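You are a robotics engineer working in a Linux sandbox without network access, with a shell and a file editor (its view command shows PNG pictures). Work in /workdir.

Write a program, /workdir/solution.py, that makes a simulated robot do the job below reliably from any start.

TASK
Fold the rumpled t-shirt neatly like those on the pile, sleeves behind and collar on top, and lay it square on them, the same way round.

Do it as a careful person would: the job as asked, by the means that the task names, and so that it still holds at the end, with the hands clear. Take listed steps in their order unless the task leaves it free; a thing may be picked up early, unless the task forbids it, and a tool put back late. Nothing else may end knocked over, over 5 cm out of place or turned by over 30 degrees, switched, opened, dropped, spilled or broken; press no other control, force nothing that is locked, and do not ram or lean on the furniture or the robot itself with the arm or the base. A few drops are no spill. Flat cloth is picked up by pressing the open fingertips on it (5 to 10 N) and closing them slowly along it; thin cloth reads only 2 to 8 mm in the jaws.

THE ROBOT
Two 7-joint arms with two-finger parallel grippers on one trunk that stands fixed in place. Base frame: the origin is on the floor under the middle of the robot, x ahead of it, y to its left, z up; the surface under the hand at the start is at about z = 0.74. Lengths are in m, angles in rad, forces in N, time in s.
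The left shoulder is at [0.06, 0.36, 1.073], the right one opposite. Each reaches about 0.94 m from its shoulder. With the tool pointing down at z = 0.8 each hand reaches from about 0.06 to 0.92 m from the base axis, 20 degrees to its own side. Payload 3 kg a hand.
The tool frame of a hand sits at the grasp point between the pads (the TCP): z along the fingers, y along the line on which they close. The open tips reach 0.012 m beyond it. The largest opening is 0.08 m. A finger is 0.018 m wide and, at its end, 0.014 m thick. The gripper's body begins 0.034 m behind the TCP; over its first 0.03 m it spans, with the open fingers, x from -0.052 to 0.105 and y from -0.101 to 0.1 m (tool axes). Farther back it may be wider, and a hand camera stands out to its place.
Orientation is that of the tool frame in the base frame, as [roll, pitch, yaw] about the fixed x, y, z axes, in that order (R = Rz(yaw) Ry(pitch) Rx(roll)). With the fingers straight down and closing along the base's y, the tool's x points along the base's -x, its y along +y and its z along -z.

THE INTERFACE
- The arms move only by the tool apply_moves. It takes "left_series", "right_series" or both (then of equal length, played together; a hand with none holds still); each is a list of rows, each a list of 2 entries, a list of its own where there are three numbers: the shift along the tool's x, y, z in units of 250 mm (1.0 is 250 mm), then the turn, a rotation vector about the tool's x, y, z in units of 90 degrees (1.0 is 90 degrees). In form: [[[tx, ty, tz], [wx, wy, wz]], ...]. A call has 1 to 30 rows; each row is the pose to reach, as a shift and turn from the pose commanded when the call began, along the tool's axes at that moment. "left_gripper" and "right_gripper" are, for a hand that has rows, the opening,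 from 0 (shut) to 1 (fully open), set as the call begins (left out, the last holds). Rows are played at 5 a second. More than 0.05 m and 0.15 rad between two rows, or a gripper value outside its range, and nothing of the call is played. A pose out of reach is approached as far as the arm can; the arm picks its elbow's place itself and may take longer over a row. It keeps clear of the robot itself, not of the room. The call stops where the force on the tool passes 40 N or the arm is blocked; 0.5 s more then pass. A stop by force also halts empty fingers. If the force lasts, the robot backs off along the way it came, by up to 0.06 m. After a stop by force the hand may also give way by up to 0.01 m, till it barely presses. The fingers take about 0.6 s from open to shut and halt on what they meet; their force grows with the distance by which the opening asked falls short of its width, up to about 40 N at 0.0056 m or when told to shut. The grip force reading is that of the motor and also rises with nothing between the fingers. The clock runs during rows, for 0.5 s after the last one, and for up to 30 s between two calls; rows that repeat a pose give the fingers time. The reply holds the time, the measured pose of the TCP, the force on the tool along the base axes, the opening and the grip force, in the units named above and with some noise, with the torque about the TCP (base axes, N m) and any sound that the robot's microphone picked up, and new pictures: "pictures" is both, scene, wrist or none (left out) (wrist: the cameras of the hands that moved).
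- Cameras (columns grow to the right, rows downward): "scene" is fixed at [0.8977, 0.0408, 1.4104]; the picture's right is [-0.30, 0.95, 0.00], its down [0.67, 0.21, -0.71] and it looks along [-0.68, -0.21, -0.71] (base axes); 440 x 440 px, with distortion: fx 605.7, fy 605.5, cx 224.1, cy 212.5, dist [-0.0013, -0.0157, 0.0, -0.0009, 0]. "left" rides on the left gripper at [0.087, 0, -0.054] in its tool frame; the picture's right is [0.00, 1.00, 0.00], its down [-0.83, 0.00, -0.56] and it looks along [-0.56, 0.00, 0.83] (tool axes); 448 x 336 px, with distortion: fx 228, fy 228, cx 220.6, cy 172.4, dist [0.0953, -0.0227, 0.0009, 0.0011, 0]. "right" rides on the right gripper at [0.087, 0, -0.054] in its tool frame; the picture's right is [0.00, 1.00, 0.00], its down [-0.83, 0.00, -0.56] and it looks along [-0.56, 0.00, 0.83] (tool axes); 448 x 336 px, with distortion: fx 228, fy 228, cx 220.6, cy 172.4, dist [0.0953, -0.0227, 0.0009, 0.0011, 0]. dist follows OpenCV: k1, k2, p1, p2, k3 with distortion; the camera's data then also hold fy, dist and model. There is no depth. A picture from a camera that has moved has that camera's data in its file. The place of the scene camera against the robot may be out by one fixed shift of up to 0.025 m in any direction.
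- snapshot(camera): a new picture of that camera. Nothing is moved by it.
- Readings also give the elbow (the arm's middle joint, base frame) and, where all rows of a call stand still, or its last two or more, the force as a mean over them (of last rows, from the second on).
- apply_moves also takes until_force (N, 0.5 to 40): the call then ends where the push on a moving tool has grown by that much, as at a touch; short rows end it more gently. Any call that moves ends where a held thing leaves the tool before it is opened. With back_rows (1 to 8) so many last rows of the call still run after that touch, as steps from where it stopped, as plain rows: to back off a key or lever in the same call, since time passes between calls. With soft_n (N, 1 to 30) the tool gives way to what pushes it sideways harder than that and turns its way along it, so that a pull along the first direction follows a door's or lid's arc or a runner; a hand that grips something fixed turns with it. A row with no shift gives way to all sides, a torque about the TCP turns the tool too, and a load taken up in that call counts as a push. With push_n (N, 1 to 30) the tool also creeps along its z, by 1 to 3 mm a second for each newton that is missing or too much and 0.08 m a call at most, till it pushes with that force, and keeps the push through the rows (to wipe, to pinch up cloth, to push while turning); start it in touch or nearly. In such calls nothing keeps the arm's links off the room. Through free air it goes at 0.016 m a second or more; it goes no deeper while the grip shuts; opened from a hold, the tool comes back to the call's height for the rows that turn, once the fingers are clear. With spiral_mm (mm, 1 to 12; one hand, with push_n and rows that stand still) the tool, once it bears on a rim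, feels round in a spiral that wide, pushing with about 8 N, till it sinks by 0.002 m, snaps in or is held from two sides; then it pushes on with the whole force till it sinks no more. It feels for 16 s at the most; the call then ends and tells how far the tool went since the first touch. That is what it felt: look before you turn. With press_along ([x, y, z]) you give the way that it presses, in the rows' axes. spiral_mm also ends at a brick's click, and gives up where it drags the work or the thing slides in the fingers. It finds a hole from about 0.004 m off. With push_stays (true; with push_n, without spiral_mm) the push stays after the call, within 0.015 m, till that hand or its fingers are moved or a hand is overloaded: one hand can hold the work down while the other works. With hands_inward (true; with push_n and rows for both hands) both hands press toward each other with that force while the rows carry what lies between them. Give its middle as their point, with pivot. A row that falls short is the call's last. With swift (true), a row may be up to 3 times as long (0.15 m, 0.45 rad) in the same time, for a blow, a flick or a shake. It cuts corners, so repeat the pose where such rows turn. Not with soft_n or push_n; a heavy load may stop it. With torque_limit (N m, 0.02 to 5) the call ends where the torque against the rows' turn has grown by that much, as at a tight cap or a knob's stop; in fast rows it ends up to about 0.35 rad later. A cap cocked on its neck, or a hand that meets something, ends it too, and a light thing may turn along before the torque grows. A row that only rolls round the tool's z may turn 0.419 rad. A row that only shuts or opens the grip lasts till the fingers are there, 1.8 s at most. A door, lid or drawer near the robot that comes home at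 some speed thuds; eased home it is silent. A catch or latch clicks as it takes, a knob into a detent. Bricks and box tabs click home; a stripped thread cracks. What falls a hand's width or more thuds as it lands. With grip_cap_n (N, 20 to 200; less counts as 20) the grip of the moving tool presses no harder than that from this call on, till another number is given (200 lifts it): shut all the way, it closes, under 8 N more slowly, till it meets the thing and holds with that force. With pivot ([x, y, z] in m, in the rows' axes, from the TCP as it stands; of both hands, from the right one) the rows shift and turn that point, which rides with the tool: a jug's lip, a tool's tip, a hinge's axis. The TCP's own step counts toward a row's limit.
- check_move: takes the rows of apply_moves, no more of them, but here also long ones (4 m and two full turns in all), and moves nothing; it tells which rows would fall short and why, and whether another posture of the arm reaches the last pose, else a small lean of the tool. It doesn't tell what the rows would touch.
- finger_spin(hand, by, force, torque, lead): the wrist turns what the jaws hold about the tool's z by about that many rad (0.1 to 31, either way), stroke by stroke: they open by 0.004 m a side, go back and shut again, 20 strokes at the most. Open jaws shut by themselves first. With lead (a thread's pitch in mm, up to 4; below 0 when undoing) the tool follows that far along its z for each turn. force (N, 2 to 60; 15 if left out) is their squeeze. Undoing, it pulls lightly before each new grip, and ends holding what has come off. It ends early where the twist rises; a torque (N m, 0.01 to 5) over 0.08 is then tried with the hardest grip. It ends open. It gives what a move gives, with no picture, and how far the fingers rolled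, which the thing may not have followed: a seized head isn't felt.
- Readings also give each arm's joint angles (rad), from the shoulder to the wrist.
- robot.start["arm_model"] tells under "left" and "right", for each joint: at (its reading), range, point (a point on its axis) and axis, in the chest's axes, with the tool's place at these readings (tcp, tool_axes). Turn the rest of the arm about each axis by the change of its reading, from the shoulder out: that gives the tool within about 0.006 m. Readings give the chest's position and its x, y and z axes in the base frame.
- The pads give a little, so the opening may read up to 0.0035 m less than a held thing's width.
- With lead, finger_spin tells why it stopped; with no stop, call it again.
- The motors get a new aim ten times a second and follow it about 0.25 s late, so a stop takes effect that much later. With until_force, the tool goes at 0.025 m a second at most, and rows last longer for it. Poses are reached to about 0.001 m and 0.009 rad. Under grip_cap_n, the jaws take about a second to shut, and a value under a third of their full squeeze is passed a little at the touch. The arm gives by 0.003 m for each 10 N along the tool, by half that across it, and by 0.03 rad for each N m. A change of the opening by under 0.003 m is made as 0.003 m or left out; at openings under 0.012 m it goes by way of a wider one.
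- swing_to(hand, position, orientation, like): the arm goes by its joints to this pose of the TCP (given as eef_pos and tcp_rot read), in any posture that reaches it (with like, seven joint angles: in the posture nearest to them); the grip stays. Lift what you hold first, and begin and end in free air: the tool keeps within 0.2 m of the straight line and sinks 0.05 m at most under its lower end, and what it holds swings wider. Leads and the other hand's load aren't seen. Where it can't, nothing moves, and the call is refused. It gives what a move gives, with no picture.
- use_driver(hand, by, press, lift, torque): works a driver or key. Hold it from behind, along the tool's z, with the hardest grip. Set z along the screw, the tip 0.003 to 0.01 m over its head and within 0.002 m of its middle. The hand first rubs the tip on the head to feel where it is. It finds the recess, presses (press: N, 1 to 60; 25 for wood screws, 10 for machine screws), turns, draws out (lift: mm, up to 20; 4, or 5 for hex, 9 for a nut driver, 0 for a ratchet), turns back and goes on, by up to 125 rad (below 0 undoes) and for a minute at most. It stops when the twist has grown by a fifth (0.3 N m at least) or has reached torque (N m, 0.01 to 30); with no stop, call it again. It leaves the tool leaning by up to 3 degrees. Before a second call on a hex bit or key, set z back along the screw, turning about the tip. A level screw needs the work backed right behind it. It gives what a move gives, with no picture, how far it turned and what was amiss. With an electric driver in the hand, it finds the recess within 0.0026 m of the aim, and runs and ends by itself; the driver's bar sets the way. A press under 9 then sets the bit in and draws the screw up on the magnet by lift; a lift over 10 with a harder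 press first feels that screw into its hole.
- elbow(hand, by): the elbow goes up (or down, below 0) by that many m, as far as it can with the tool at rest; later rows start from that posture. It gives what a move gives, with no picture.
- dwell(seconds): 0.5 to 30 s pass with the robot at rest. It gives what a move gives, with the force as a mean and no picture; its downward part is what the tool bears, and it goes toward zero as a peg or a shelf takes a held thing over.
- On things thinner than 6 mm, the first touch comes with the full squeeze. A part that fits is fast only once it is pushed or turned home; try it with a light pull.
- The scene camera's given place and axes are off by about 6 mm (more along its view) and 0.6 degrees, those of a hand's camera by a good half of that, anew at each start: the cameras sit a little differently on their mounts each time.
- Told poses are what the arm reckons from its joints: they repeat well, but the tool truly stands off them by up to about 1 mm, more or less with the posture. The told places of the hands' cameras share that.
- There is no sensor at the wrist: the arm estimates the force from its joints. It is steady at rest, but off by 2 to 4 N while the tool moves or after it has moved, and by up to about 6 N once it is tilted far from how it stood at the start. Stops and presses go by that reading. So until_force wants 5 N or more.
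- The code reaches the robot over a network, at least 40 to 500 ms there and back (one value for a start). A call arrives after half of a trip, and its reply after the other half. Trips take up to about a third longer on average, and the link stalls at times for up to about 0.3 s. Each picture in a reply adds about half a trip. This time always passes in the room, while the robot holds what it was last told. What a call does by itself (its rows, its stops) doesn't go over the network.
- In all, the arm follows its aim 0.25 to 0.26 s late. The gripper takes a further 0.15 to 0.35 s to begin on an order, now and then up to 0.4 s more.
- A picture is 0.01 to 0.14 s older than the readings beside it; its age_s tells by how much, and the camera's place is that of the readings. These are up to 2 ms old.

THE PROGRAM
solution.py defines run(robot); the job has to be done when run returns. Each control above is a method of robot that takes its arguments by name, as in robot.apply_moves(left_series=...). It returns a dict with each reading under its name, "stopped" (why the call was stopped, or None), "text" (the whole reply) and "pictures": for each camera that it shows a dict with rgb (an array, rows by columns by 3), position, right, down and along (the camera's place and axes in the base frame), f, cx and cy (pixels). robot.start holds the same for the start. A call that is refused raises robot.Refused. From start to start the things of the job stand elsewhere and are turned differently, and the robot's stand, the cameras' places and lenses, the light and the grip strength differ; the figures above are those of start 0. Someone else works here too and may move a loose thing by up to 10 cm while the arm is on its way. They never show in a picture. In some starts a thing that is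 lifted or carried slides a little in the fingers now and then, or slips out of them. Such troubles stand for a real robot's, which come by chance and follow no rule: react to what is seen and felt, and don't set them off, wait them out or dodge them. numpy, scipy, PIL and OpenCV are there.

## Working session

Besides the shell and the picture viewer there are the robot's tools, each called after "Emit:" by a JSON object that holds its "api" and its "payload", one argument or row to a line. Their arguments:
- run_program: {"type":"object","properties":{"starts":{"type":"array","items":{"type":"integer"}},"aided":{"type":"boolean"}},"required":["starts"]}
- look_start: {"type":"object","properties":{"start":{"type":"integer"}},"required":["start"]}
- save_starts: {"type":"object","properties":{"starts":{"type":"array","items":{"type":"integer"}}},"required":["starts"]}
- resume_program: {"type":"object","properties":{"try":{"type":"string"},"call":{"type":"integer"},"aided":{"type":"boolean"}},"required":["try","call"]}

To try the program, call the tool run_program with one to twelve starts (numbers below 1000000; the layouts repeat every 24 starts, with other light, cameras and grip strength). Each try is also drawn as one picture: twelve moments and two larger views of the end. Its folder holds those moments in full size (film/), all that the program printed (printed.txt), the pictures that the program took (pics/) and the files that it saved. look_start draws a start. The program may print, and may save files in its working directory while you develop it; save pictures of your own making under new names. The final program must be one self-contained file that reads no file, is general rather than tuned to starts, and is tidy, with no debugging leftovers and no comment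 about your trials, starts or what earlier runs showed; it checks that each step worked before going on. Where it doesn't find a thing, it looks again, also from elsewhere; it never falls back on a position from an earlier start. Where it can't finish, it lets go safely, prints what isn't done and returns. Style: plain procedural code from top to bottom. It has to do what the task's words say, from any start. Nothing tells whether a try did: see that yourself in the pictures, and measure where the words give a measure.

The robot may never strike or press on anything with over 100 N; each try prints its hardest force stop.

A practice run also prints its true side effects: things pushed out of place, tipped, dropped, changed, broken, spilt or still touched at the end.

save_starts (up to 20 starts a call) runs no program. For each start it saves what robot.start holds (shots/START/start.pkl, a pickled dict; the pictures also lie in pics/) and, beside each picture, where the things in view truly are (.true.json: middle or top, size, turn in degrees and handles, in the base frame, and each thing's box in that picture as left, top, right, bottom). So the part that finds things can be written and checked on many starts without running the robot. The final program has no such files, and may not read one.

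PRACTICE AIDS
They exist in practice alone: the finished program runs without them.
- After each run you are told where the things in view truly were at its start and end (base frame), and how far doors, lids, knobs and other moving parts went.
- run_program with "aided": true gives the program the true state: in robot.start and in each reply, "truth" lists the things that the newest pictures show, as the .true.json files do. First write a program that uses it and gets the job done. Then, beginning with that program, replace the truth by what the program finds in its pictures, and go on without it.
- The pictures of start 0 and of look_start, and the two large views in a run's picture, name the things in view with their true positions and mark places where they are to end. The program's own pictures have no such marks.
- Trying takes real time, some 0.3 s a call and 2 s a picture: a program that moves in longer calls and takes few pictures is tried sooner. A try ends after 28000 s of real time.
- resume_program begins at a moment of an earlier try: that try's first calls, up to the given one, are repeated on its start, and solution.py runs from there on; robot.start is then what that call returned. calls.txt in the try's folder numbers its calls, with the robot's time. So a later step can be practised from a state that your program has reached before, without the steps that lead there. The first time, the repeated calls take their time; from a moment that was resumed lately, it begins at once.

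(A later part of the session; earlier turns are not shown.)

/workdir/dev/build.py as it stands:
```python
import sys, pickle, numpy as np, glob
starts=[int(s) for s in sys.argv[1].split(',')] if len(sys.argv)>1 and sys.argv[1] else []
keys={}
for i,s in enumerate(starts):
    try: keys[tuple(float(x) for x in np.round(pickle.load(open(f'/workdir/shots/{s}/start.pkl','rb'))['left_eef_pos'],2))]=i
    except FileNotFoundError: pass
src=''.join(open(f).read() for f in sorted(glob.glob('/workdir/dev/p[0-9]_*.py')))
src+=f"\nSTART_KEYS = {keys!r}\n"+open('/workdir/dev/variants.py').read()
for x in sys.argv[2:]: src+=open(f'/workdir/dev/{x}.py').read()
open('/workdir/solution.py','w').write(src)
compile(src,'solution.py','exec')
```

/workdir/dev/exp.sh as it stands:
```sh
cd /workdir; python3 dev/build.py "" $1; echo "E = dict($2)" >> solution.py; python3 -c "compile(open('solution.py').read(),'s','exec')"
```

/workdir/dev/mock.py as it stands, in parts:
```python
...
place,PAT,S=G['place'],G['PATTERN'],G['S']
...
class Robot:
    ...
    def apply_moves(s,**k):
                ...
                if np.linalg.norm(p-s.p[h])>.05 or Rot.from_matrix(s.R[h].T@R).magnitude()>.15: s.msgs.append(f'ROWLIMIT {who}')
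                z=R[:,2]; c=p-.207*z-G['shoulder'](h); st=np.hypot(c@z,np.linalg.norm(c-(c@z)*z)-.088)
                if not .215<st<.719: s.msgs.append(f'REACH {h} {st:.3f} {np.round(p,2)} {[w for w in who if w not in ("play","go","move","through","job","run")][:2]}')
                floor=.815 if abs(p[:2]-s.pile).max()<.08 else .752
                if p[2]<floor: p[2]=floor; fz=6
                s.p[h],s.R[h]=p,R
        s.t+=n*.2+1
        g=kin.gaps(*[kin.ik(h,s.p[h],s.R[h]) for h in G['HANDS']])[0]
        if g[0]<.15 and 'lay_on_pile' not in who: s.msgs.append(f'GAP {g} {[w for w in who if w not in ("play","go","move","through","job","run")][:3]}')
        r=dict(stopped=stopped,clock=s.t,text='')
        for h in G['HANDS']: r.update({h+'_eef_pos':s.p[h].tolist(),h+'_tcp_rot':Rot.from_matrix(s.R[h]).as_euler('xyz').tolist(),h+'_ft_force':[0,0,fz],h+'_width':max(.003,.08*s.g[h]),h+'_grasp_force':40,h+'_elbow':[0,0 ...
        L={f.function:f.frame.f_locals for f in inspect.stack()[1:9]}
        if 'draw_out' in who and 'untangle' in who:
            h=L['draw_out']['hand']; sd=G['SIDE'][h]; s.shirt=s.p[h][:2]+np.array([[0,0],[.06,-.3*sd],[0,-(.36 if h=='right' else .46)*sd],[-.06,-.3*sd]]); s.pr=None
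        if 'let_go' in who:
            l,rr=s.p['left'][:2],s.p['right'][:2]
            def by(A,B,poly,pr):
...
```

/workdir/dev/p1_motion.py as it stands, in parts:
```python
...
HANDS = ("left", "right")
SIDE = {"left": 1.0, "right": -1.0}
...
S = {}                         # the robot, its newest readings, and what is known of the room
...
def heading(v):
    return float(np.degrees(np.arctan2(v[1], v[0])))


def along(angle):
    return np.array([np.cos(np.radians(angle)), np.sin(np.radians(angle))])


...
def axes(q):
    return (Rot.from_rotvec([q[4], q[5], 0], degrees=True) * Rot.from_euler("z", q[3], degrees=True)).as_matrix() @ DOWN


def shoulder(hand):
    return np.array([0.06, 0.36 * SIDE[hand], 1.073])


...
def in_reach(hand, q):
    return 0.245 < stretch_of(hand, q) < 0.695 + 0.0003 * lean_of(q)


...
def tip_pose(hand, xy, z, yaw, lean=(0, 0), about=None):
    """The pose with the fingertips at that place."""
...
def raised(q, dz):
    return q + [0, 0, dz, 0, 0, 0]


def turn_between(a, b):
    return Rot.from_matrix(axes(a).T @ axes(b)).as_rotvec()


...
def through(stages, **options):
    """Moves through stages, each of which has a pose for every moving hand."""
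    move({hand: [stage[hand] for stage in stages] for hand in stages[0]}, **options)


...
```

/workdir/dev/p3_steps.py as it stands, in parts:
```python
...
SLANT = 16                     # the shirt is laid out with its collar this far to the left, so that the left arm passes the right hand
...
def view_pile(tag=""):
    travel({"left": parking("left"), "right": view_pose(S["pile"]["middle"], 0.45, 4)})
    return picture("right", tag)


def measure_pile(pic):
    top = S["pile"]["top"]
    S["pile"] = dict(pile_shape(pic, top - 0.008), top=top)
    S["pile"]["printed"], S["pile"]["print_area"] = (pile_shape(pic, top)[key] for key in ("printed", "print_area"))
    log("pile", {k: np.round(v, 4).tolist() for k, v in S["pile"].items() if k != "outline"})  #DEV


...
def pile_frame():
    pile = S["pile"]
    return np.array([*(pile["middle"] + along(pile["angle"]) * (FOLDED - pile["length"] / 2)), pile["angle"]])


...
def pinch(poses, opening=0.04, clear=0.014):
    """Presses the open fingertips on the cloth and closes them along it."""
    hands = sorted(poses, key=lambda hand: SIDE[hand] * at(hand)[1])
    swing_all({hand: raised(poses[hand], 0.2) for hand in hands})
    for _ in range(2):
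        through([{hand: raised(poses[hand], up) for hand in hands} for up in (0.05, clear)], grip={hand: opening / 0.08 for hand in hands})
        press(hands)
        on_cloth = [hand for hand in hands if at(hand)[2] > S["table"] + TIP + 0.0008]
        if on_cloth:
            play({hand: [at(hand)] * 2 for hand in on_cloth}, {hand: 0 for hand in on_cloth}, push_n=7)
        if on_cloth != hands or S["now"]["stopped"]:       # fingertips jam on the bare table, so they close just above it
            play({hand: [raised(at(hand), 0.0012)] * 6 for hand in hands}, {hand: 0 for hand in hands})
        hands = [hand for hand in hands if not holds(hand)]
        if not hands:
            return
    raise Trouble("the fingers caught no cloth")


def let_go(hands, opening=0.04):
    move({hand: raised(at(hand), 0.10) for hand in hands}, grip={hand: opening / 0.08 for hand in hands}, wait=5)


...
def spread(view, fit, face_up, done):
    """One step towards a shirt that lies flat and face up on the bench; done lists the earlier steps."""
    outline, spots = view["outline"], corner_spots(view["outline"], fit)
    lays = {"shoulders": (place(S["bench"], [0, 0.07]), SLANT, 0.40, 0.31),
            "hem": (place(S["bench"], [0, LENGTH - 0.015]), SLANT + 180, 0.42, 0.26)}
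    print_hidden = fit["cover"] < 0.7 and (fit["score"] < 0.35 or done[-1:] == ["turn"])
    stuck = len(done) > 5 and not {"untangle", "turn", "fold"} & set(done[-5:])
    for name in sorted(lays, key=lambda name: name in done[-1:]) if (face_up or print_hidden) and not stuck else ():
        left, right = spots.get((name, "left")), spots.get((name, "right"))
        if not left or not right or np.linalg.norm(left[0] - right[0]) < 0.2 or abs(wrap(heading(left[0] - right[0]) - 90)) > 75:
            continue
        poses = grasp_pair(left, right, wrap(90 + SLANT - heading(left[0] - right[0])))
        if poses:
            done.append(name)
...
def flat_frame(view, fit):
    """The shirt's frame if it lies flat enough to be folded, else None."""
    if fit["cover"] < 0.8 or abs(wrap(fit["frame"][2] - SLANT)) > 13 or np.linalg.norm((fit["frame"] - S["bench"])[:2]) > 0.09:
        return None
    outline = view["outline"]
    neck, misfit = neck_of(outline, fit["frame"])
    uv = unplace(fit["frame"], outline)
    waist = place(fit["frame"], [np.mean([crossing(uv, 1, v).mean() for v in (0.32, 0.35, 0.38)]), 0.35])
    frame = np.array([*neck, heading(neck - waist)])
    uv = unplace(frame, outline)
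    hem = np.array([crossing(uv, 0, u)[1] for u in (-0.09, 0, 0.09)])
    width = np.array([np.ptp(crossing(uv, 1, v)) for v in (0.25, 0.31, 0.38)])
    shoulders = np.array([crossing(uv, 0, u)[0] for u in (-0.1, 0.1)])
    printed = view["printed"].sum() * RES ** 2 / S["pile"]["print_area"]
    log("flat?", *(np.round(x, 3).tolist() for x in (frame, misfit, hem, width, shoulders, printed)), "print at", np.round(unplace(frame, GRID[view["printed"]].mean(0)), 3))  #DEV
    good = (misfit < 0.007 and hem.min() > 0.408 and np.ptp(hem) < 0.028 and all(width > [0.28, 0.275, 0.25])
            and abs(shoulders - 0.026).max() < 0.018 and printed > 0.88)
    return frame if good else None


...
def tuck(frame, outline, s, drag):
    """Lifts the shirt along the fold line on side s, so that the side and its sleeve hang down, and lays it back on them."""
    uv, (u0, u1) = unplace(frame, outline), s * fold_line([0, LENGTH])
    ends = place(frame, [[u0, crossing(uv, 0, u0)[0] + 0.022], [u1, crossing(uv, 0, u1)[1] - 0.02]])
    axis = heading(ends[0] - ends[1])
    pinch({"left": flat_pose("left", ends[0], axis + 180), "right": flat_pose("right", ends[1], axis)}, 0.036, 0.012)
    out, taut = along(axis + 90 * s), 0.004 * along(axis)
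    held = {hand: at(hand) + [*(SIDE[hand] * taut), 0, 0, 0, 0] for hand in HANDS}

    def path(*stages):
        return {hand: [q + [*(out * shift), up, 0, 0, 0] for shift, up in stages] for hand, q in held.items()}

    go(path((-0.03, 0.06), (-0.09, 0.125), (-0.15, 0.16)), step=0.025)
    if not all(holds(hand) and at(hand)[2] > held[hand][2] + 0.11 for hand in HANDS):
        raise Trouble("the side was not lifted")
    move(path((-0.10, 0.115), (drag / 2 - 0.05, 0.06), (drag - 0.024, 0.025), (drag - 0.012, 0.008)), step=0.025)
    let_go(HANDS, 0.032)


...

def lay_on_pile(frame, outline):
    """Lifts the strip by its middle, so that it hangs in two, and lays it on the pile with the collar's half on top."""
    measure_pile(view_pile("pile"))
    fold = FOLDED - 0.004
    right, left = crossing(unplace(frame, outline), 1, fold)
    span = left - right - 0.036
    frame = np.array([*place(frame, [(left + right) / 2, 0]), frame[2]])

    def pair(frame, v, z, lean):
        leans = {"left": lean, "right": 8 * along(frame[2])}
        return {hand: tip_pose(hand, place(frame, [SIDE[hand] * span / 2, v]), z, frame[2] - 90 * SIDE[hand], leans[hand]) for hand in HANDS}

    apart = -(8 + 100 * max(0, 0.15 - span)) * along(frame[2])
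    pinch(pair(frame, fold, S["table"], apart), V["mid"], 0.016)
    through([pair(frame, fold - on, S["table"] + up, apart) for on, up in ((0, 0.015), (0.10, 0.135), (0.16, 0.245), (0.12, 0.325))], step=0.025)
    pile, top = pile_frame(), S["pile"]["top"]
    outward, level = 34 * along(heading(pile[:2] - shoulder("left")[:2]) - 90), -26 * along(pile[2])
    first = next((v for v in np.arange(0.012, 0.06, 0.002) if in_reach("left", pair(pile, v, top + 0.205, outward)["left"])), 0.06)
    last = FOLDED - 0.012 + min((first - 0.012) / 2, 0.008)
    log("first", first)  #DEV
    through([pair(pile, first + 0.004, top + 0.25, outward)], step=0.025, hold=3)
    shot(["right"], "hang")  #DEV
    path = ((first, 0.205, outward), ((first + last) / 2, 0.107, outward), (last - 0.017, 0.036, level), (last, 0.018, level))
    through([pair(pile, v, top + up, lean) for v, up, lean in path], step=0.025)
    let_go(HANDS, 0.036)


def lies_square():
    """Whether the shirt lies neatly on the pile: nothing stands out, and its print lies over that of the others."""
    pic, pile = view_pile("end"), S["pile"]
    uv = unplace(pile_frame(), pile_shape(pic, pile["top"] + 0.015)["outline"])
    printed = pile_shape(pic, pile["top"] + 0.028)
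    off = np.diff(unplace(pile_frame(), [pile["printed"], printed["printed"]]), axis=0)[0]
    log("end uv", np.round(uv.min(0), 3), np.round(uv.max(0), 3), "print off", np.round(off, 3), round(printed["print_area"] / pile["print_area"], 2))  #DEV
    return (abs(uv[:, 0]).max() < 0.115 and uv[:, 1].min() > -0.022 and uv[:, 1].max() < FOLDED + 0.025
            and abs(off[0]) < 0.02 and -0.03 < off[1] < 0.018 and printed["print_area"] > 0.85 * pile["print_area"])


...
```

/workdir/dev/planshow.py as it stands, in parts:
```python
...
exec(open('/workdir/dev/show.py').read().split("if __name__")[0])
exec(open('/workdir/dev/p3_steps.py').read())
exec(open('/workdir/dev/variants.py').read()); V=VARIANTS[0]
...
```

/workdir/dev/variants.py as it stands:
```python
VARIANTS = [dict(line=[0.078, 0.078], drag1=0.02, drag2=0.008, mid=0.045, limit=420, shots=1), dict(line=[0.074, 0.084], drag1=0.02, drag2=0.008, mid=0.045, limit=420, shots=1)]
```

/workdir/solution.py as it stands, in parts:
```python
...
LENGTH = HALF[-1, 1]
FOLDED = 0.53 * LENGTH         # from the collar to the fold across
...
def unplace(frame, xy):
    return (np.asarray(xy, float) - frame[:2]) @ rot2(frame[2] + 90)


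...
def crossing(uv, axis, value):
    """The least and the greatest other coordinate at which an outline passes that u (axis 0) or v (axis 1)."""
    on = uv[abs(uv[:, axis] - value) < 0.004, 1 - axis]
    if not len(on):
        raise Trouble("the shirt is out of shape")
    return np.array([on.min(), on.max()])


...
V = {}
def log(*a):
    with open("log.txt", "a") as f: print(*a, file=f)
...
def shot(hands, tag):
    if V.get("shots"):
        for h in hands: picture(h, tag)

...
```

```bash
cd /workdir; python3 - <<'EOF'
import pickle
for s in (0,24,1,25,2,26):
    print(s,pickle.load(open(f'/workdir/shots/{s}/start.pkl','rb'))['left_eef_pos'])
def sub(path, old, new):
    s=open(path).read(); assert s.count(old)==1,(path,old[:60],s.count(old)); open(path,'w').write(s.replace(old,new))
p1,p3='dev/p1_motion.py','dev/p3_steps.py'
sub(p1,'''def turn_between''','''def backed(q, distance):
    return q - [*(distance * axes(q)[:, 2]), 0, 0, 0]


def turn_between''')
sub(p3,'''        through([{hand: raised(poses[hand], up) for hand in hands} for up in (0.05, clear)], grip={hand: opening / 0.08 for hand in hands})
''','''        through([{hand: raised(backed(poses[hand], clear), up) for hand in hands} for up in (0.035, 0)],
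                grip={hand: opening / 0.08 for hand in hands})
''')
sub(p3,'''        if on_cloth != hands or S["now"]["stopped"]:       # fingertips jam on the bare table, so they close just above it
''','''        if on_cloth != hands or S["now"]["stopped"] or min(S["now"][hand + "_grasp_force"] for hand in hands) < 15:
            # Fingertips that jam on the table are shut just above it.
''')
sub(p3,'''hem.min() > 0.408 and''','''hem.min() > 0.393 and''')
sub(p3,'''    out, taut = along(axis + 90 * s), 0.004 * along(axis)
''','''    slack = 0.372 - np.linalg.norm(ends[0] - ends[1])
    out, taut = along(axis + 90 * s), np.clip(slack / 2, 0.004, 0.012) * along(axis)
''')
sub(p3,'''    lays = {"shoulders": (place(S["bench"], [0, 0.07]), SLANT, 0.40, 0.31),
            "hem": (place(S["bench"], [0, LENGTH - 0.015]), SLANT + 180, 0.42, 0.26)}
''','''    lays = {"shoulders": (place(S["bench"], [0, 0.07]), SLANT, 0.40, 0.31)}
    if S["bench"][0] < 0.845:                      # farther out, the arms are too short to lay it by the hem
        lays["hem"] = (place(S["bench"], [0, LENGTH - 0.015]), SLANT + 180, 0.42, 0.26)
''')
s=open(p3).read()
a,b=s.index('def lay_on_pile'),s.index('def lies_square')
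s=s[:a]+'''def lay_on_pile(frame, outline):
    """Lifts the strip by its middle, so that it hangs in two, and lays it on the pile with the collar's half on top."""
    measure_pile(view_pile("pile"))
    pile, top, fold = pile_frame(), S["pile"]["top"], FOLDED - 0.004
    frame = np.array([*place(frame, [crossing(unplace(frame, outline), 1, fold).mean(), 0]), frame[2]])
    # The hands pinch well inside the edges, where they hold the folded sides shut, and lean apart to make room.
    spots = {"left": V["span"] / 2, "right": -V["span"] / 2}

    def pair(frame, v, z, left_lean, right_lean):
        leans = {"left": left_lean, "right": right_lean * along(frame[2])}
        return {hand: tip_pose(hand, place(frame, [spots[hand], v]), z, frame[2] - 90 * SIDE[hand], leans[hand]) for hand in HANDS}

    outward, level = 34 * along(heading(pile[:2] - shoulder("left")[:2]) - 90), -26 * along(pile[2])

    def farthest():
        return next((v for v in np.arange(0.004, 0.09, 0.002) if in_reach("left", pair(pile, v, top + 0.205, outward, 0)["left"])), 0.09)

    if farthest() > 0.04:
        spots = {hand: u + 0.008 for hand, u in spots.items()}
        pile[:2] = place(pile, [0.005, 0])
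    first = farthest()
    last = FOLDED - 0.018 + min(first / 3, 0.016)
    log("first", first)  #DEV
    pinch(pair(frame, fold, S["table"], -17 * along(frame[2]), 29), V["mid"], 0.02)
    through([pair(frame, fold - on, S["table"] + up, -17 * along(frame[2]), 29)
             for on, up in ((0, 0.015), (0.10, 0.135), (0.16, 0.245), (0.12, 0.325))], step=0.025)
    through([pair(pile, first + 0.004, top + 0.25, outward, 22)], step=0.025, hold=3)
    shot(["right"], "hang")  #DEV
    path = ((first, 0.205, outward), ((first + last) / 2, 0.107, outward), (last - 0.017, 0.036, level), (last, 0.018, level))
    through([pair(pile, v, top + up, lean, 22) for v, up, lean in path], step=0.025)
    let_go(HANDS, 0.036)


'''+s[b:]
open(p3,'w').write(s)
sub('dev/build.py',"shots/{s}/","shots/{s%24}/")
sub('dev/mock.py',"if g[0]<.15 and 'lay_on_pile' not in who","if g[0]<(.135 if 'lay_on_pile' in who else .13)")
EOF
echo 'VARIANTS = [dict(line=[0.086, 0.080], drag1=0.02, drag2=0.008, span=0.08, mid=0.05, limit=430, shots=1), dict(line=[0.082, 0.078], drag1=0.02, drag2=0.008, span=0.07, mid=0.06, limit=430, shots=1)]' > dev/variants.py
python3 dev/build.py "49,50,66,61,48,51,52,53,56,57,62,65" && python3 dev/mock.py | cut -c1-200; tail -3 solution.py | cut -c1-400
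```

```text
0 [0.5167, 0.145, 1.0761]
24 [0.5646, 0.2711, 0.9996]
1 [0.5317, 0.2347, 1.0388]
25 [0.5393, 0.2146, 1.0535]
2 [0.5613, 0.2099, 1.0571]
26 [0.5946, 0.188, 1.043]
The shirt lies folded on the pile.
0 t 292 ['== untangle', 'span 0.542 back 0.37', '== turn', 'span 0.542 back 0.37', '== shoulders', 'span 0.302 back 0.45', '== fold', 'first 0.004']
The shirt lies folded on the pile.
1 t 292 ['== untangle', 'span 0.542 back 0.37', '== turn', 'span 0.542 back 0.37', '== shoulders', 'span 0.302 back 0.45', '== fold', 'first 0.062']
The shirt lies folded on the pile.
3 t 290 ['== untangle', 'span 0.542 back 0.37', '== turn', 'span 0.542 back 0.37', '== shoulders', 'span 0.302 back 0.45', '== fold', 'first 0.004']
   
    GAP (0.126, 'cam', 'cam') ['swing_to', 'swing', 'swing_all']
    GAP (0.126, 'cam', 'cam') ['lay_on_pile']
    GAP (0.128, 'hand', 'hand') ['lay_on_pile']
    GAP (0.129, 'cam', 'cam') ['let_go', 'lay_on_pile']
The shirt lies folded on the pile.
4 t 266 ['== untangle', 'span 0.542 back 0.37', '== untangle', 'span 0.542 back 0.37', '== shoulders', 'span 0.302 back 0.45', '== fold', 'first 0.004']
   
    GAP (0.132, 'hand', 'hand') ['lay_on_pile']
    GAP (0.132, 'hand', 'hand') ['let_go', 'lay_on_pile']
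The shirt lies folded on the pile.
5 t 289 ['== untangle', 'span 0.542 back 0.37', '== turn', 'span 0.542 back 0.37', '== shoulders', 'span 0.302 back 0.45', '== fold', 'first 0.004']
   
    GAP (0.126, 'cam', 'cam') ['swing_to', 'swing', 'swing_all']
    GAP (0.126, 'cam', 'cam') ['lay_on_pile']
    GAP (0.126, 'hand', 'hand') ['lay_on_pile']
    GAP (0.128, 'hand', 'hand') ['lay_on_pile']
    GAP (0.129, 'cam', 'cam') ['let_go', 'lay_on_pile']
The shirt lies folded on the pile.
6 t 267 ['== untangle', 'span 0.542 back 0.37', '== untangle', 'span 0.542 back 0.37', '== shoulders', 'span 0.302 back 0.45', '== fold', 'first 0.004']
   
    GAP (0.133, 'hand', 'hand') ['lay_on_pile']
The shirt lies folded on the pile.
11 t 270 ['== untangle', 'span 0.542 back 0.37', '== untangle', 'span 0.542 back 0.37', '== shoulders', 'span 0.302 back 0.45', '== fold', 'first 0.004']
   
    GAP (0.126, 'cam', 'cam') ['swing_to', 'swing', 'swing_all']
    GAP (0.128, 'hand', 'hand') ['lay_on_pile']
    GAP (0.125, 'hand', 'hand') ['lay_on_pile']
    GAP (0.121, 'hand', 'hand') ['lay_on_pile']
    GAP (0.121, 'hand', 'hand') ['let_go', 'lay_on_pile']
The shirt lies folded on the pile.
13 t 290 ['== untangle', 'span 0.542 back 0.37', '== turn', 'span 0.542 back 0.37', '== shoulders', 'span 0.302 back 0.45', '== fold', 'first 0.004']
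   
    GAP (0.126, 'cam', 'cam') ['swing_to', 'swing', 'swing_all']
    GAP (0.126, 'cam', 'cam') ['lay_on_pile']
    GAP (0.129, 'cam', 'cam') ['lay_on_pile']
    GAP (0.129, 'cam', 'cam') ['let_go', 'lay_on_pile']
The shirt lies folded on the pile.
14 t 291 ['== untangle', 'span 0.542 back 0.37', '== turn', 'span 0.542 back 0.37', '== shoulders', 'span 0.302 back 0.45', '== fold', 'first 0.004']
The shirt lies folded on the pile.
17 t 293 ['== untangle', 'span 0.542 back 0.37', '== turn', 'span 0.542 back 0.37', '== shoulders', 'span 0.302 back 0.45', '== fold', 'first 0.012']
   
    GAP (0.126, 'cam', 'cam') ['swing_to', 'swing', 'swing_all']
    GAP (0.126, 'cam', 'cam') ['lay_on_pile']
    GAP (0.129, 'cam', 'cam') ['lay_on_pile']
    GAP (0.129, 'cam', 'cam') ['let_go', 'lay_on_pile']
The shirt lies folded on the pile.
18 t 292 ['== untangle', 'span 0.542 back 0.37', '== turn', 'span 0.542 back 0.37', '== shoulders', 'span 0.302 back 0.45', '== fold', 'first 0.052000000000000005']

START_KEYS = {(0.53, 0.23, 1.04): 0, (0.56, 0.21, 1.06): 1, (0.56, 0.25, 1.08): 2, (0.61, 0.29, 1.08): 3, (0.52, 0.14, 1.08): 4, (0.56, 0.36, 1.03): 5, (0.46, 0.45, 1.03): 6, (0.49, 0.37, 1.07): 7, (0.5, 0.37, 1.1): 8, (0.36, 0.39, 1.02): 9, (0.61, 0.27, 1.0): 10, (0.6, 0.14, 1.05): 11}
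VARIANTS = [dict(line=[0.086, 0.080], drag1=0.02, drag2=0.008, span=0.08, mid=0.05, limit=430, shots=1), dict(line=[0.082, 0.078], drag1=0.02, drag2=0.008, span=0.07, mid=0.06, limit=430, shots=1)]
```

```bash
cd /workdir && cat dev/variants.py && wc -l solution.py dev/p*.py && cat dev/p1_motion.py
```

```text
VARIANTS = [dict(line=[0.086, 0.080], drag1=0.02, drag2=0.008, span=0.08, mid=0.05, limit=430, shots=1), dict(line=[0.082, 0.078], drag1=0.02, drag2=0.008, span=0.07, mid=0.06, limit=430, shots=1)]
  933 solution.py
  225 dev/p1_motion.py
  167 dev/p2_vision.py
  507 dev/p3_steps.py
   31 dev/p9_dev.py
   37 dev/planshow.py
 1900 total
import cv2
import numpy as np
from scipy.ndimage import median_filter
from scipy.spatial.transform import Rotation as Rot

HANDS = ("left", "right")
SIDE = {"left": 1.0, "right": -1.0}
OTHER = {"left": "right", "right": "left"}
DOWN = np.diag([-1.0, 1.0, -1.0])
TIP = 0.012                    # the fingertips reach this far beyond the TCP
S = {}                         # the robot, its newest readings, and what is known of the room


class Trouble(Exception):
    """A step did not work."""


# ---------------------------------------------------------------- arms
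# A pose is [x, y, z, yaw, lean about x, lean about y] (m, degrees); all angles 0 is fingers down, camera towards the robot.

def unit(v):
    return np.asarray(v, float) / max(np.linalg.norm(v), 1e-9)


def heading(v):
    return float(np.degrees(np.arctan2(v[1], v[0])))


def along(angle):
    return np.array([np.cos(np.radians(angle)), np.sin(np.radians(angle))])


def wrap(angle):
    return (angle + 180) % 360 - 180


def pose(xy, z, yaw, lean=(0, 0)):
    return np.array([xy[0], xy[1], z, yaw, lean[0], lean[1]], float)


def axes(q):
    return (Rot.from_rotvec([q[4], q[5], 0], degrees=True) * Rot.from_euler("z", q[3], degrees=True)).as_matrix() @ DOWN


def shoulder(hand):
    return np.array([0.06, 0.36 * SIDE[hand], 1.073])


def easy_yaw(hand, xy):
    """The yaw in the middle of the last joint's range."""
    return heading(np.asarray(xy[:2]) - shoulder(hand)[:2]) - 45 * SIDE[hand]


def stretch_of(hand, q):
    """Distance from shoulder to wrist; the arm manages 0.215 to 0.719 m."""
    z = axes(q)[:, 2]
    c = q[:3] - 0.207 * z - shoulder(hand)
    return np.hypot(c @ z, np.linalg.norm(c - (c @ z) * z) - 0.088)


def lean_of(q):
    return np.linalg.norm(q[4:])


def in_reach(hand, q):
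    return 0.245 < stretch_of(hand, q) < 0.695 + 0.0003 * lean_of(q)


def reachable(hand, q, about=None):
    """The pose, leant (about the given axis, if any) no more than the arm needs to get there."""
    out = unit(q[:2] - shoulder(hand)[:2])
    way = np.array([out[1], -out[0]])
    if about is not None:
        way = about * np.sign(about @ way + 1e-9)
    q = q.copy()
    for _ in range(90):
        if in_reach(hand, q) or lean_of(q) > 67:
            break
        q[4:] += way if stretch_of(hand, q) > 0.5 else -way
    return q


def tip_pose(hand, xy, z, yaw, lean=(0, 0), about=None):
    """The pose with the fingertips at that place."""
    easy = easy_yaw(hand, xy)
    q = pose(xy, z, easy + wrap(yaw - easy), lean)
    for _ in range(2):
        q[:3] = [*xy, z] - TIP * axes(q)[:, 2]
        q = reachable(hand, q, about)
    return q


def measured(hand):
    p = np.array(S["now"][hand + "_eef_pos"], float)
    R = Rot.from_euler("xyz", S["now"][hand + "_tcp_rot"]).as_matrix()
    lean = unit(np.cross([0, 0, -1], R[:, 2])) * np.degrees(np.arccos(np.clip(-R[2, 2], -1, 1)))
    yaw = heading(Rot.from_rotvec(-lean, degrees=True).apply(-R[:, 0]))
    middle = easy_yaw(hand, p)
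    return pose(p, p[2], middle + wrap(yaw - middle), lean)


def at(hand):
    return S["aim"][hand].copy()


def raised(q, dz):
    return q + [0, 0, dz, 0, 0, 0]


def backed(q, distance):
    return q - [*(distance * axes(q)[:, 2]), 0, 0, 0]


def turn_between(a, b):
    return Rot.from_matrix(axes(a).T @ axes(b)).as_rotvec()


def play(rows, grip=None, **options):
    """Plays rows of poses, one list for each hand; False if the arms were stopped or fell short."""
    for i in range(0, len(next(iter(rows.values()))), 30):
        call = dict(options)
        for hand, path in rows.items():
            base = at(hand)
            call[hand + "_series"] = [[(axes(base).T @ (q - base)[:3] / 0.25).tolist(),
                                       (turn_between(base, q) / (np.pi / 2)).tolist()] for q in path[i:i + 30]]
            if grip and hand in grip and i == 0:
                call[hand + "_gripper"] = float(grip[hand])
        S["now"] = S["robot"].apply_moves(**call)
        arrived = not S["now"]["stopped"]
        for hand, path in rows.items():
            want, got = path[i:i + 30][-1], measured(hand)
            miss, twist = np.linalg.norm((want - got)[:3]), np.linalg.norm(turn_between(want, got))
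            S["aim"][hand] = want if miss < 0.007 and twist < 0.04 and not S["now"]["stopped"] and "push_n" not in options else got
            arrived &= miss < 0.025 and twist < 0.2
        note(rows, i, arrived, options)  #DEV
        if not arrived:
            return False
    return True


def go(goals, grip=None, step=0.045, wait=0, hold=0, **options):
    """Moves the hands in step through their way points; wait and hold are rows at rest before and after."""
    goals = {hand: np.atleast_2d(g) for hand, g in goals.items()}
    legs = max(len(g) for g in goals.values())
    rows = {hand: [at(hand)] * (wait + 1) for hand in goals}
    for k in range(legs):
        ends = {hand: (rows[hand][-1], g[min(k, len(g) - 1)]) for hand, g in goals.items()}
        ends = {hand: (a, reachable(hand, b)) for hand, (a, b) in ends.items()}
        n = max(max(np.linalg.norm((b - a)[:3]) / step, np.linalg.norm((b - a)[3:]) / 8.2) for a, b in ends.values())
        for n in range(max(1, int(np.ceil(n))), 400):
            leg = {hand: [a] + [reachable(hand, a + (b - a) * j / n) for j in range(1, n + 1)] for hand, (a, b) in ends.items()}
            if all(np.linalg.norm(turn_between(a, b)) < 0.147 for path in leg.values() for a, b in zip(path, path[1:])):
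                break
        for hand in goals:
            rows[hand] += leg[hand][1:]
    return play({hand: path[1:] + path[-1:] * hold for hand, path in rows.items()}, grip, **options)


def move(goals, **options):
    if not go(goals, **options):
        raise Trouble(S["now"]["stopped"] or "an arm fell short")


def through(stages, **options):
    """Moves through stages, each of which has a pose for every moving hand."""
    move({hand: [stage[hand] for stage in stages] for hand in stages[0]}, **options)


def swing(hand, q):
    """Takes an empty hand to the pose by its joints, into the plain posture: elbow up, and no joint wound round."""
    out = np.radians(heading(q[:2] - shoulder(hand)[:2]))
    plain = [-SIDE[hand] * out, 0.3, 0, 2.0, 0, 0.8, SIDE[hand] * np.radians(q[3] - easy_yaw(hand, q)) - np.pi / 4]
    try:
        S["now"] = S["robot"].swing_to(hand=hand, position=q[:3].tolist(), like=[float(angle) for angle in plain],
                                       orientation=Rot.from_matrix(axes(q)).as_euler("xyz").tolist())
    except S["robot"].Refused as refusal:
        log("REFUSED", hand, np.round(q, 2), str(refusal)[:300])  #DEV
        return go({hand: q})
    S["aim"][hand] = measured(hand)
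    note({hand: [q]}, 0, not S["now"]["stopped"], {})  #DEV
    return not S["now"]["stopped"]


def swing_all(goals):
    """Swings the hands one by one; one that is held up tries again after the other."""
    for hand in [hand for hand, q in goals.items() if not swing(hand, reachable(hand, q))]:
        if not swing(hand, reachable(hand, goals[hand])):
            raise Trouble(S["now"]["stopped"] or "an arm fell short")


def above_things(hand):
    return raised(at(hand), max(0, S["table"] + 0.16 - at(hand)[2]))


def parking(hand):
    y = 0.42 + S["aside"] if hand == "left" else -0.42
    return pose([0.36, y], S["table"] + 0.40, -45 * SIDE[hand])


def travel(goals):
    """Takes empty hands up, opens them and brings them to those poses."""
    if not go({hand: [above_things(hand), q] for hand, q in goals.items()}, grip={hand: 1 for hand in goals}, hold=1):
        swing_all(goals)


def holds(hand):
    return 0.0008 < S["now"][hand + "_width"] < 0.02


def press(hands):
    """Lets the fingertips creep down till they bear on something."""
    for _ in range(8):
        before = {hand: at(hand)[2] for hand in hands}
        play({hand: [raised(at(hand), -0.001)] * 6 for hand in hands}, push_n=7.5)
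        hands = [hand for hand in hands if before[hand] - at(hand)[2] > 0.002
                 and not (at(hand)[2] < S["table"] + TIP + 0.007 and S["now"][hand + "_ft_force"][2] > 5)]
        if not hands:
            return


def height_at(xy, guess):
    """Feels for the surface there."""
    move({"right": [tip_pose("right", xy, guess + up, 0) for up in (0.15, 0.018)]}, grip={"right": 0.4})
    press(["right"])
    return at("right")[2] - TIP + 0.001
```

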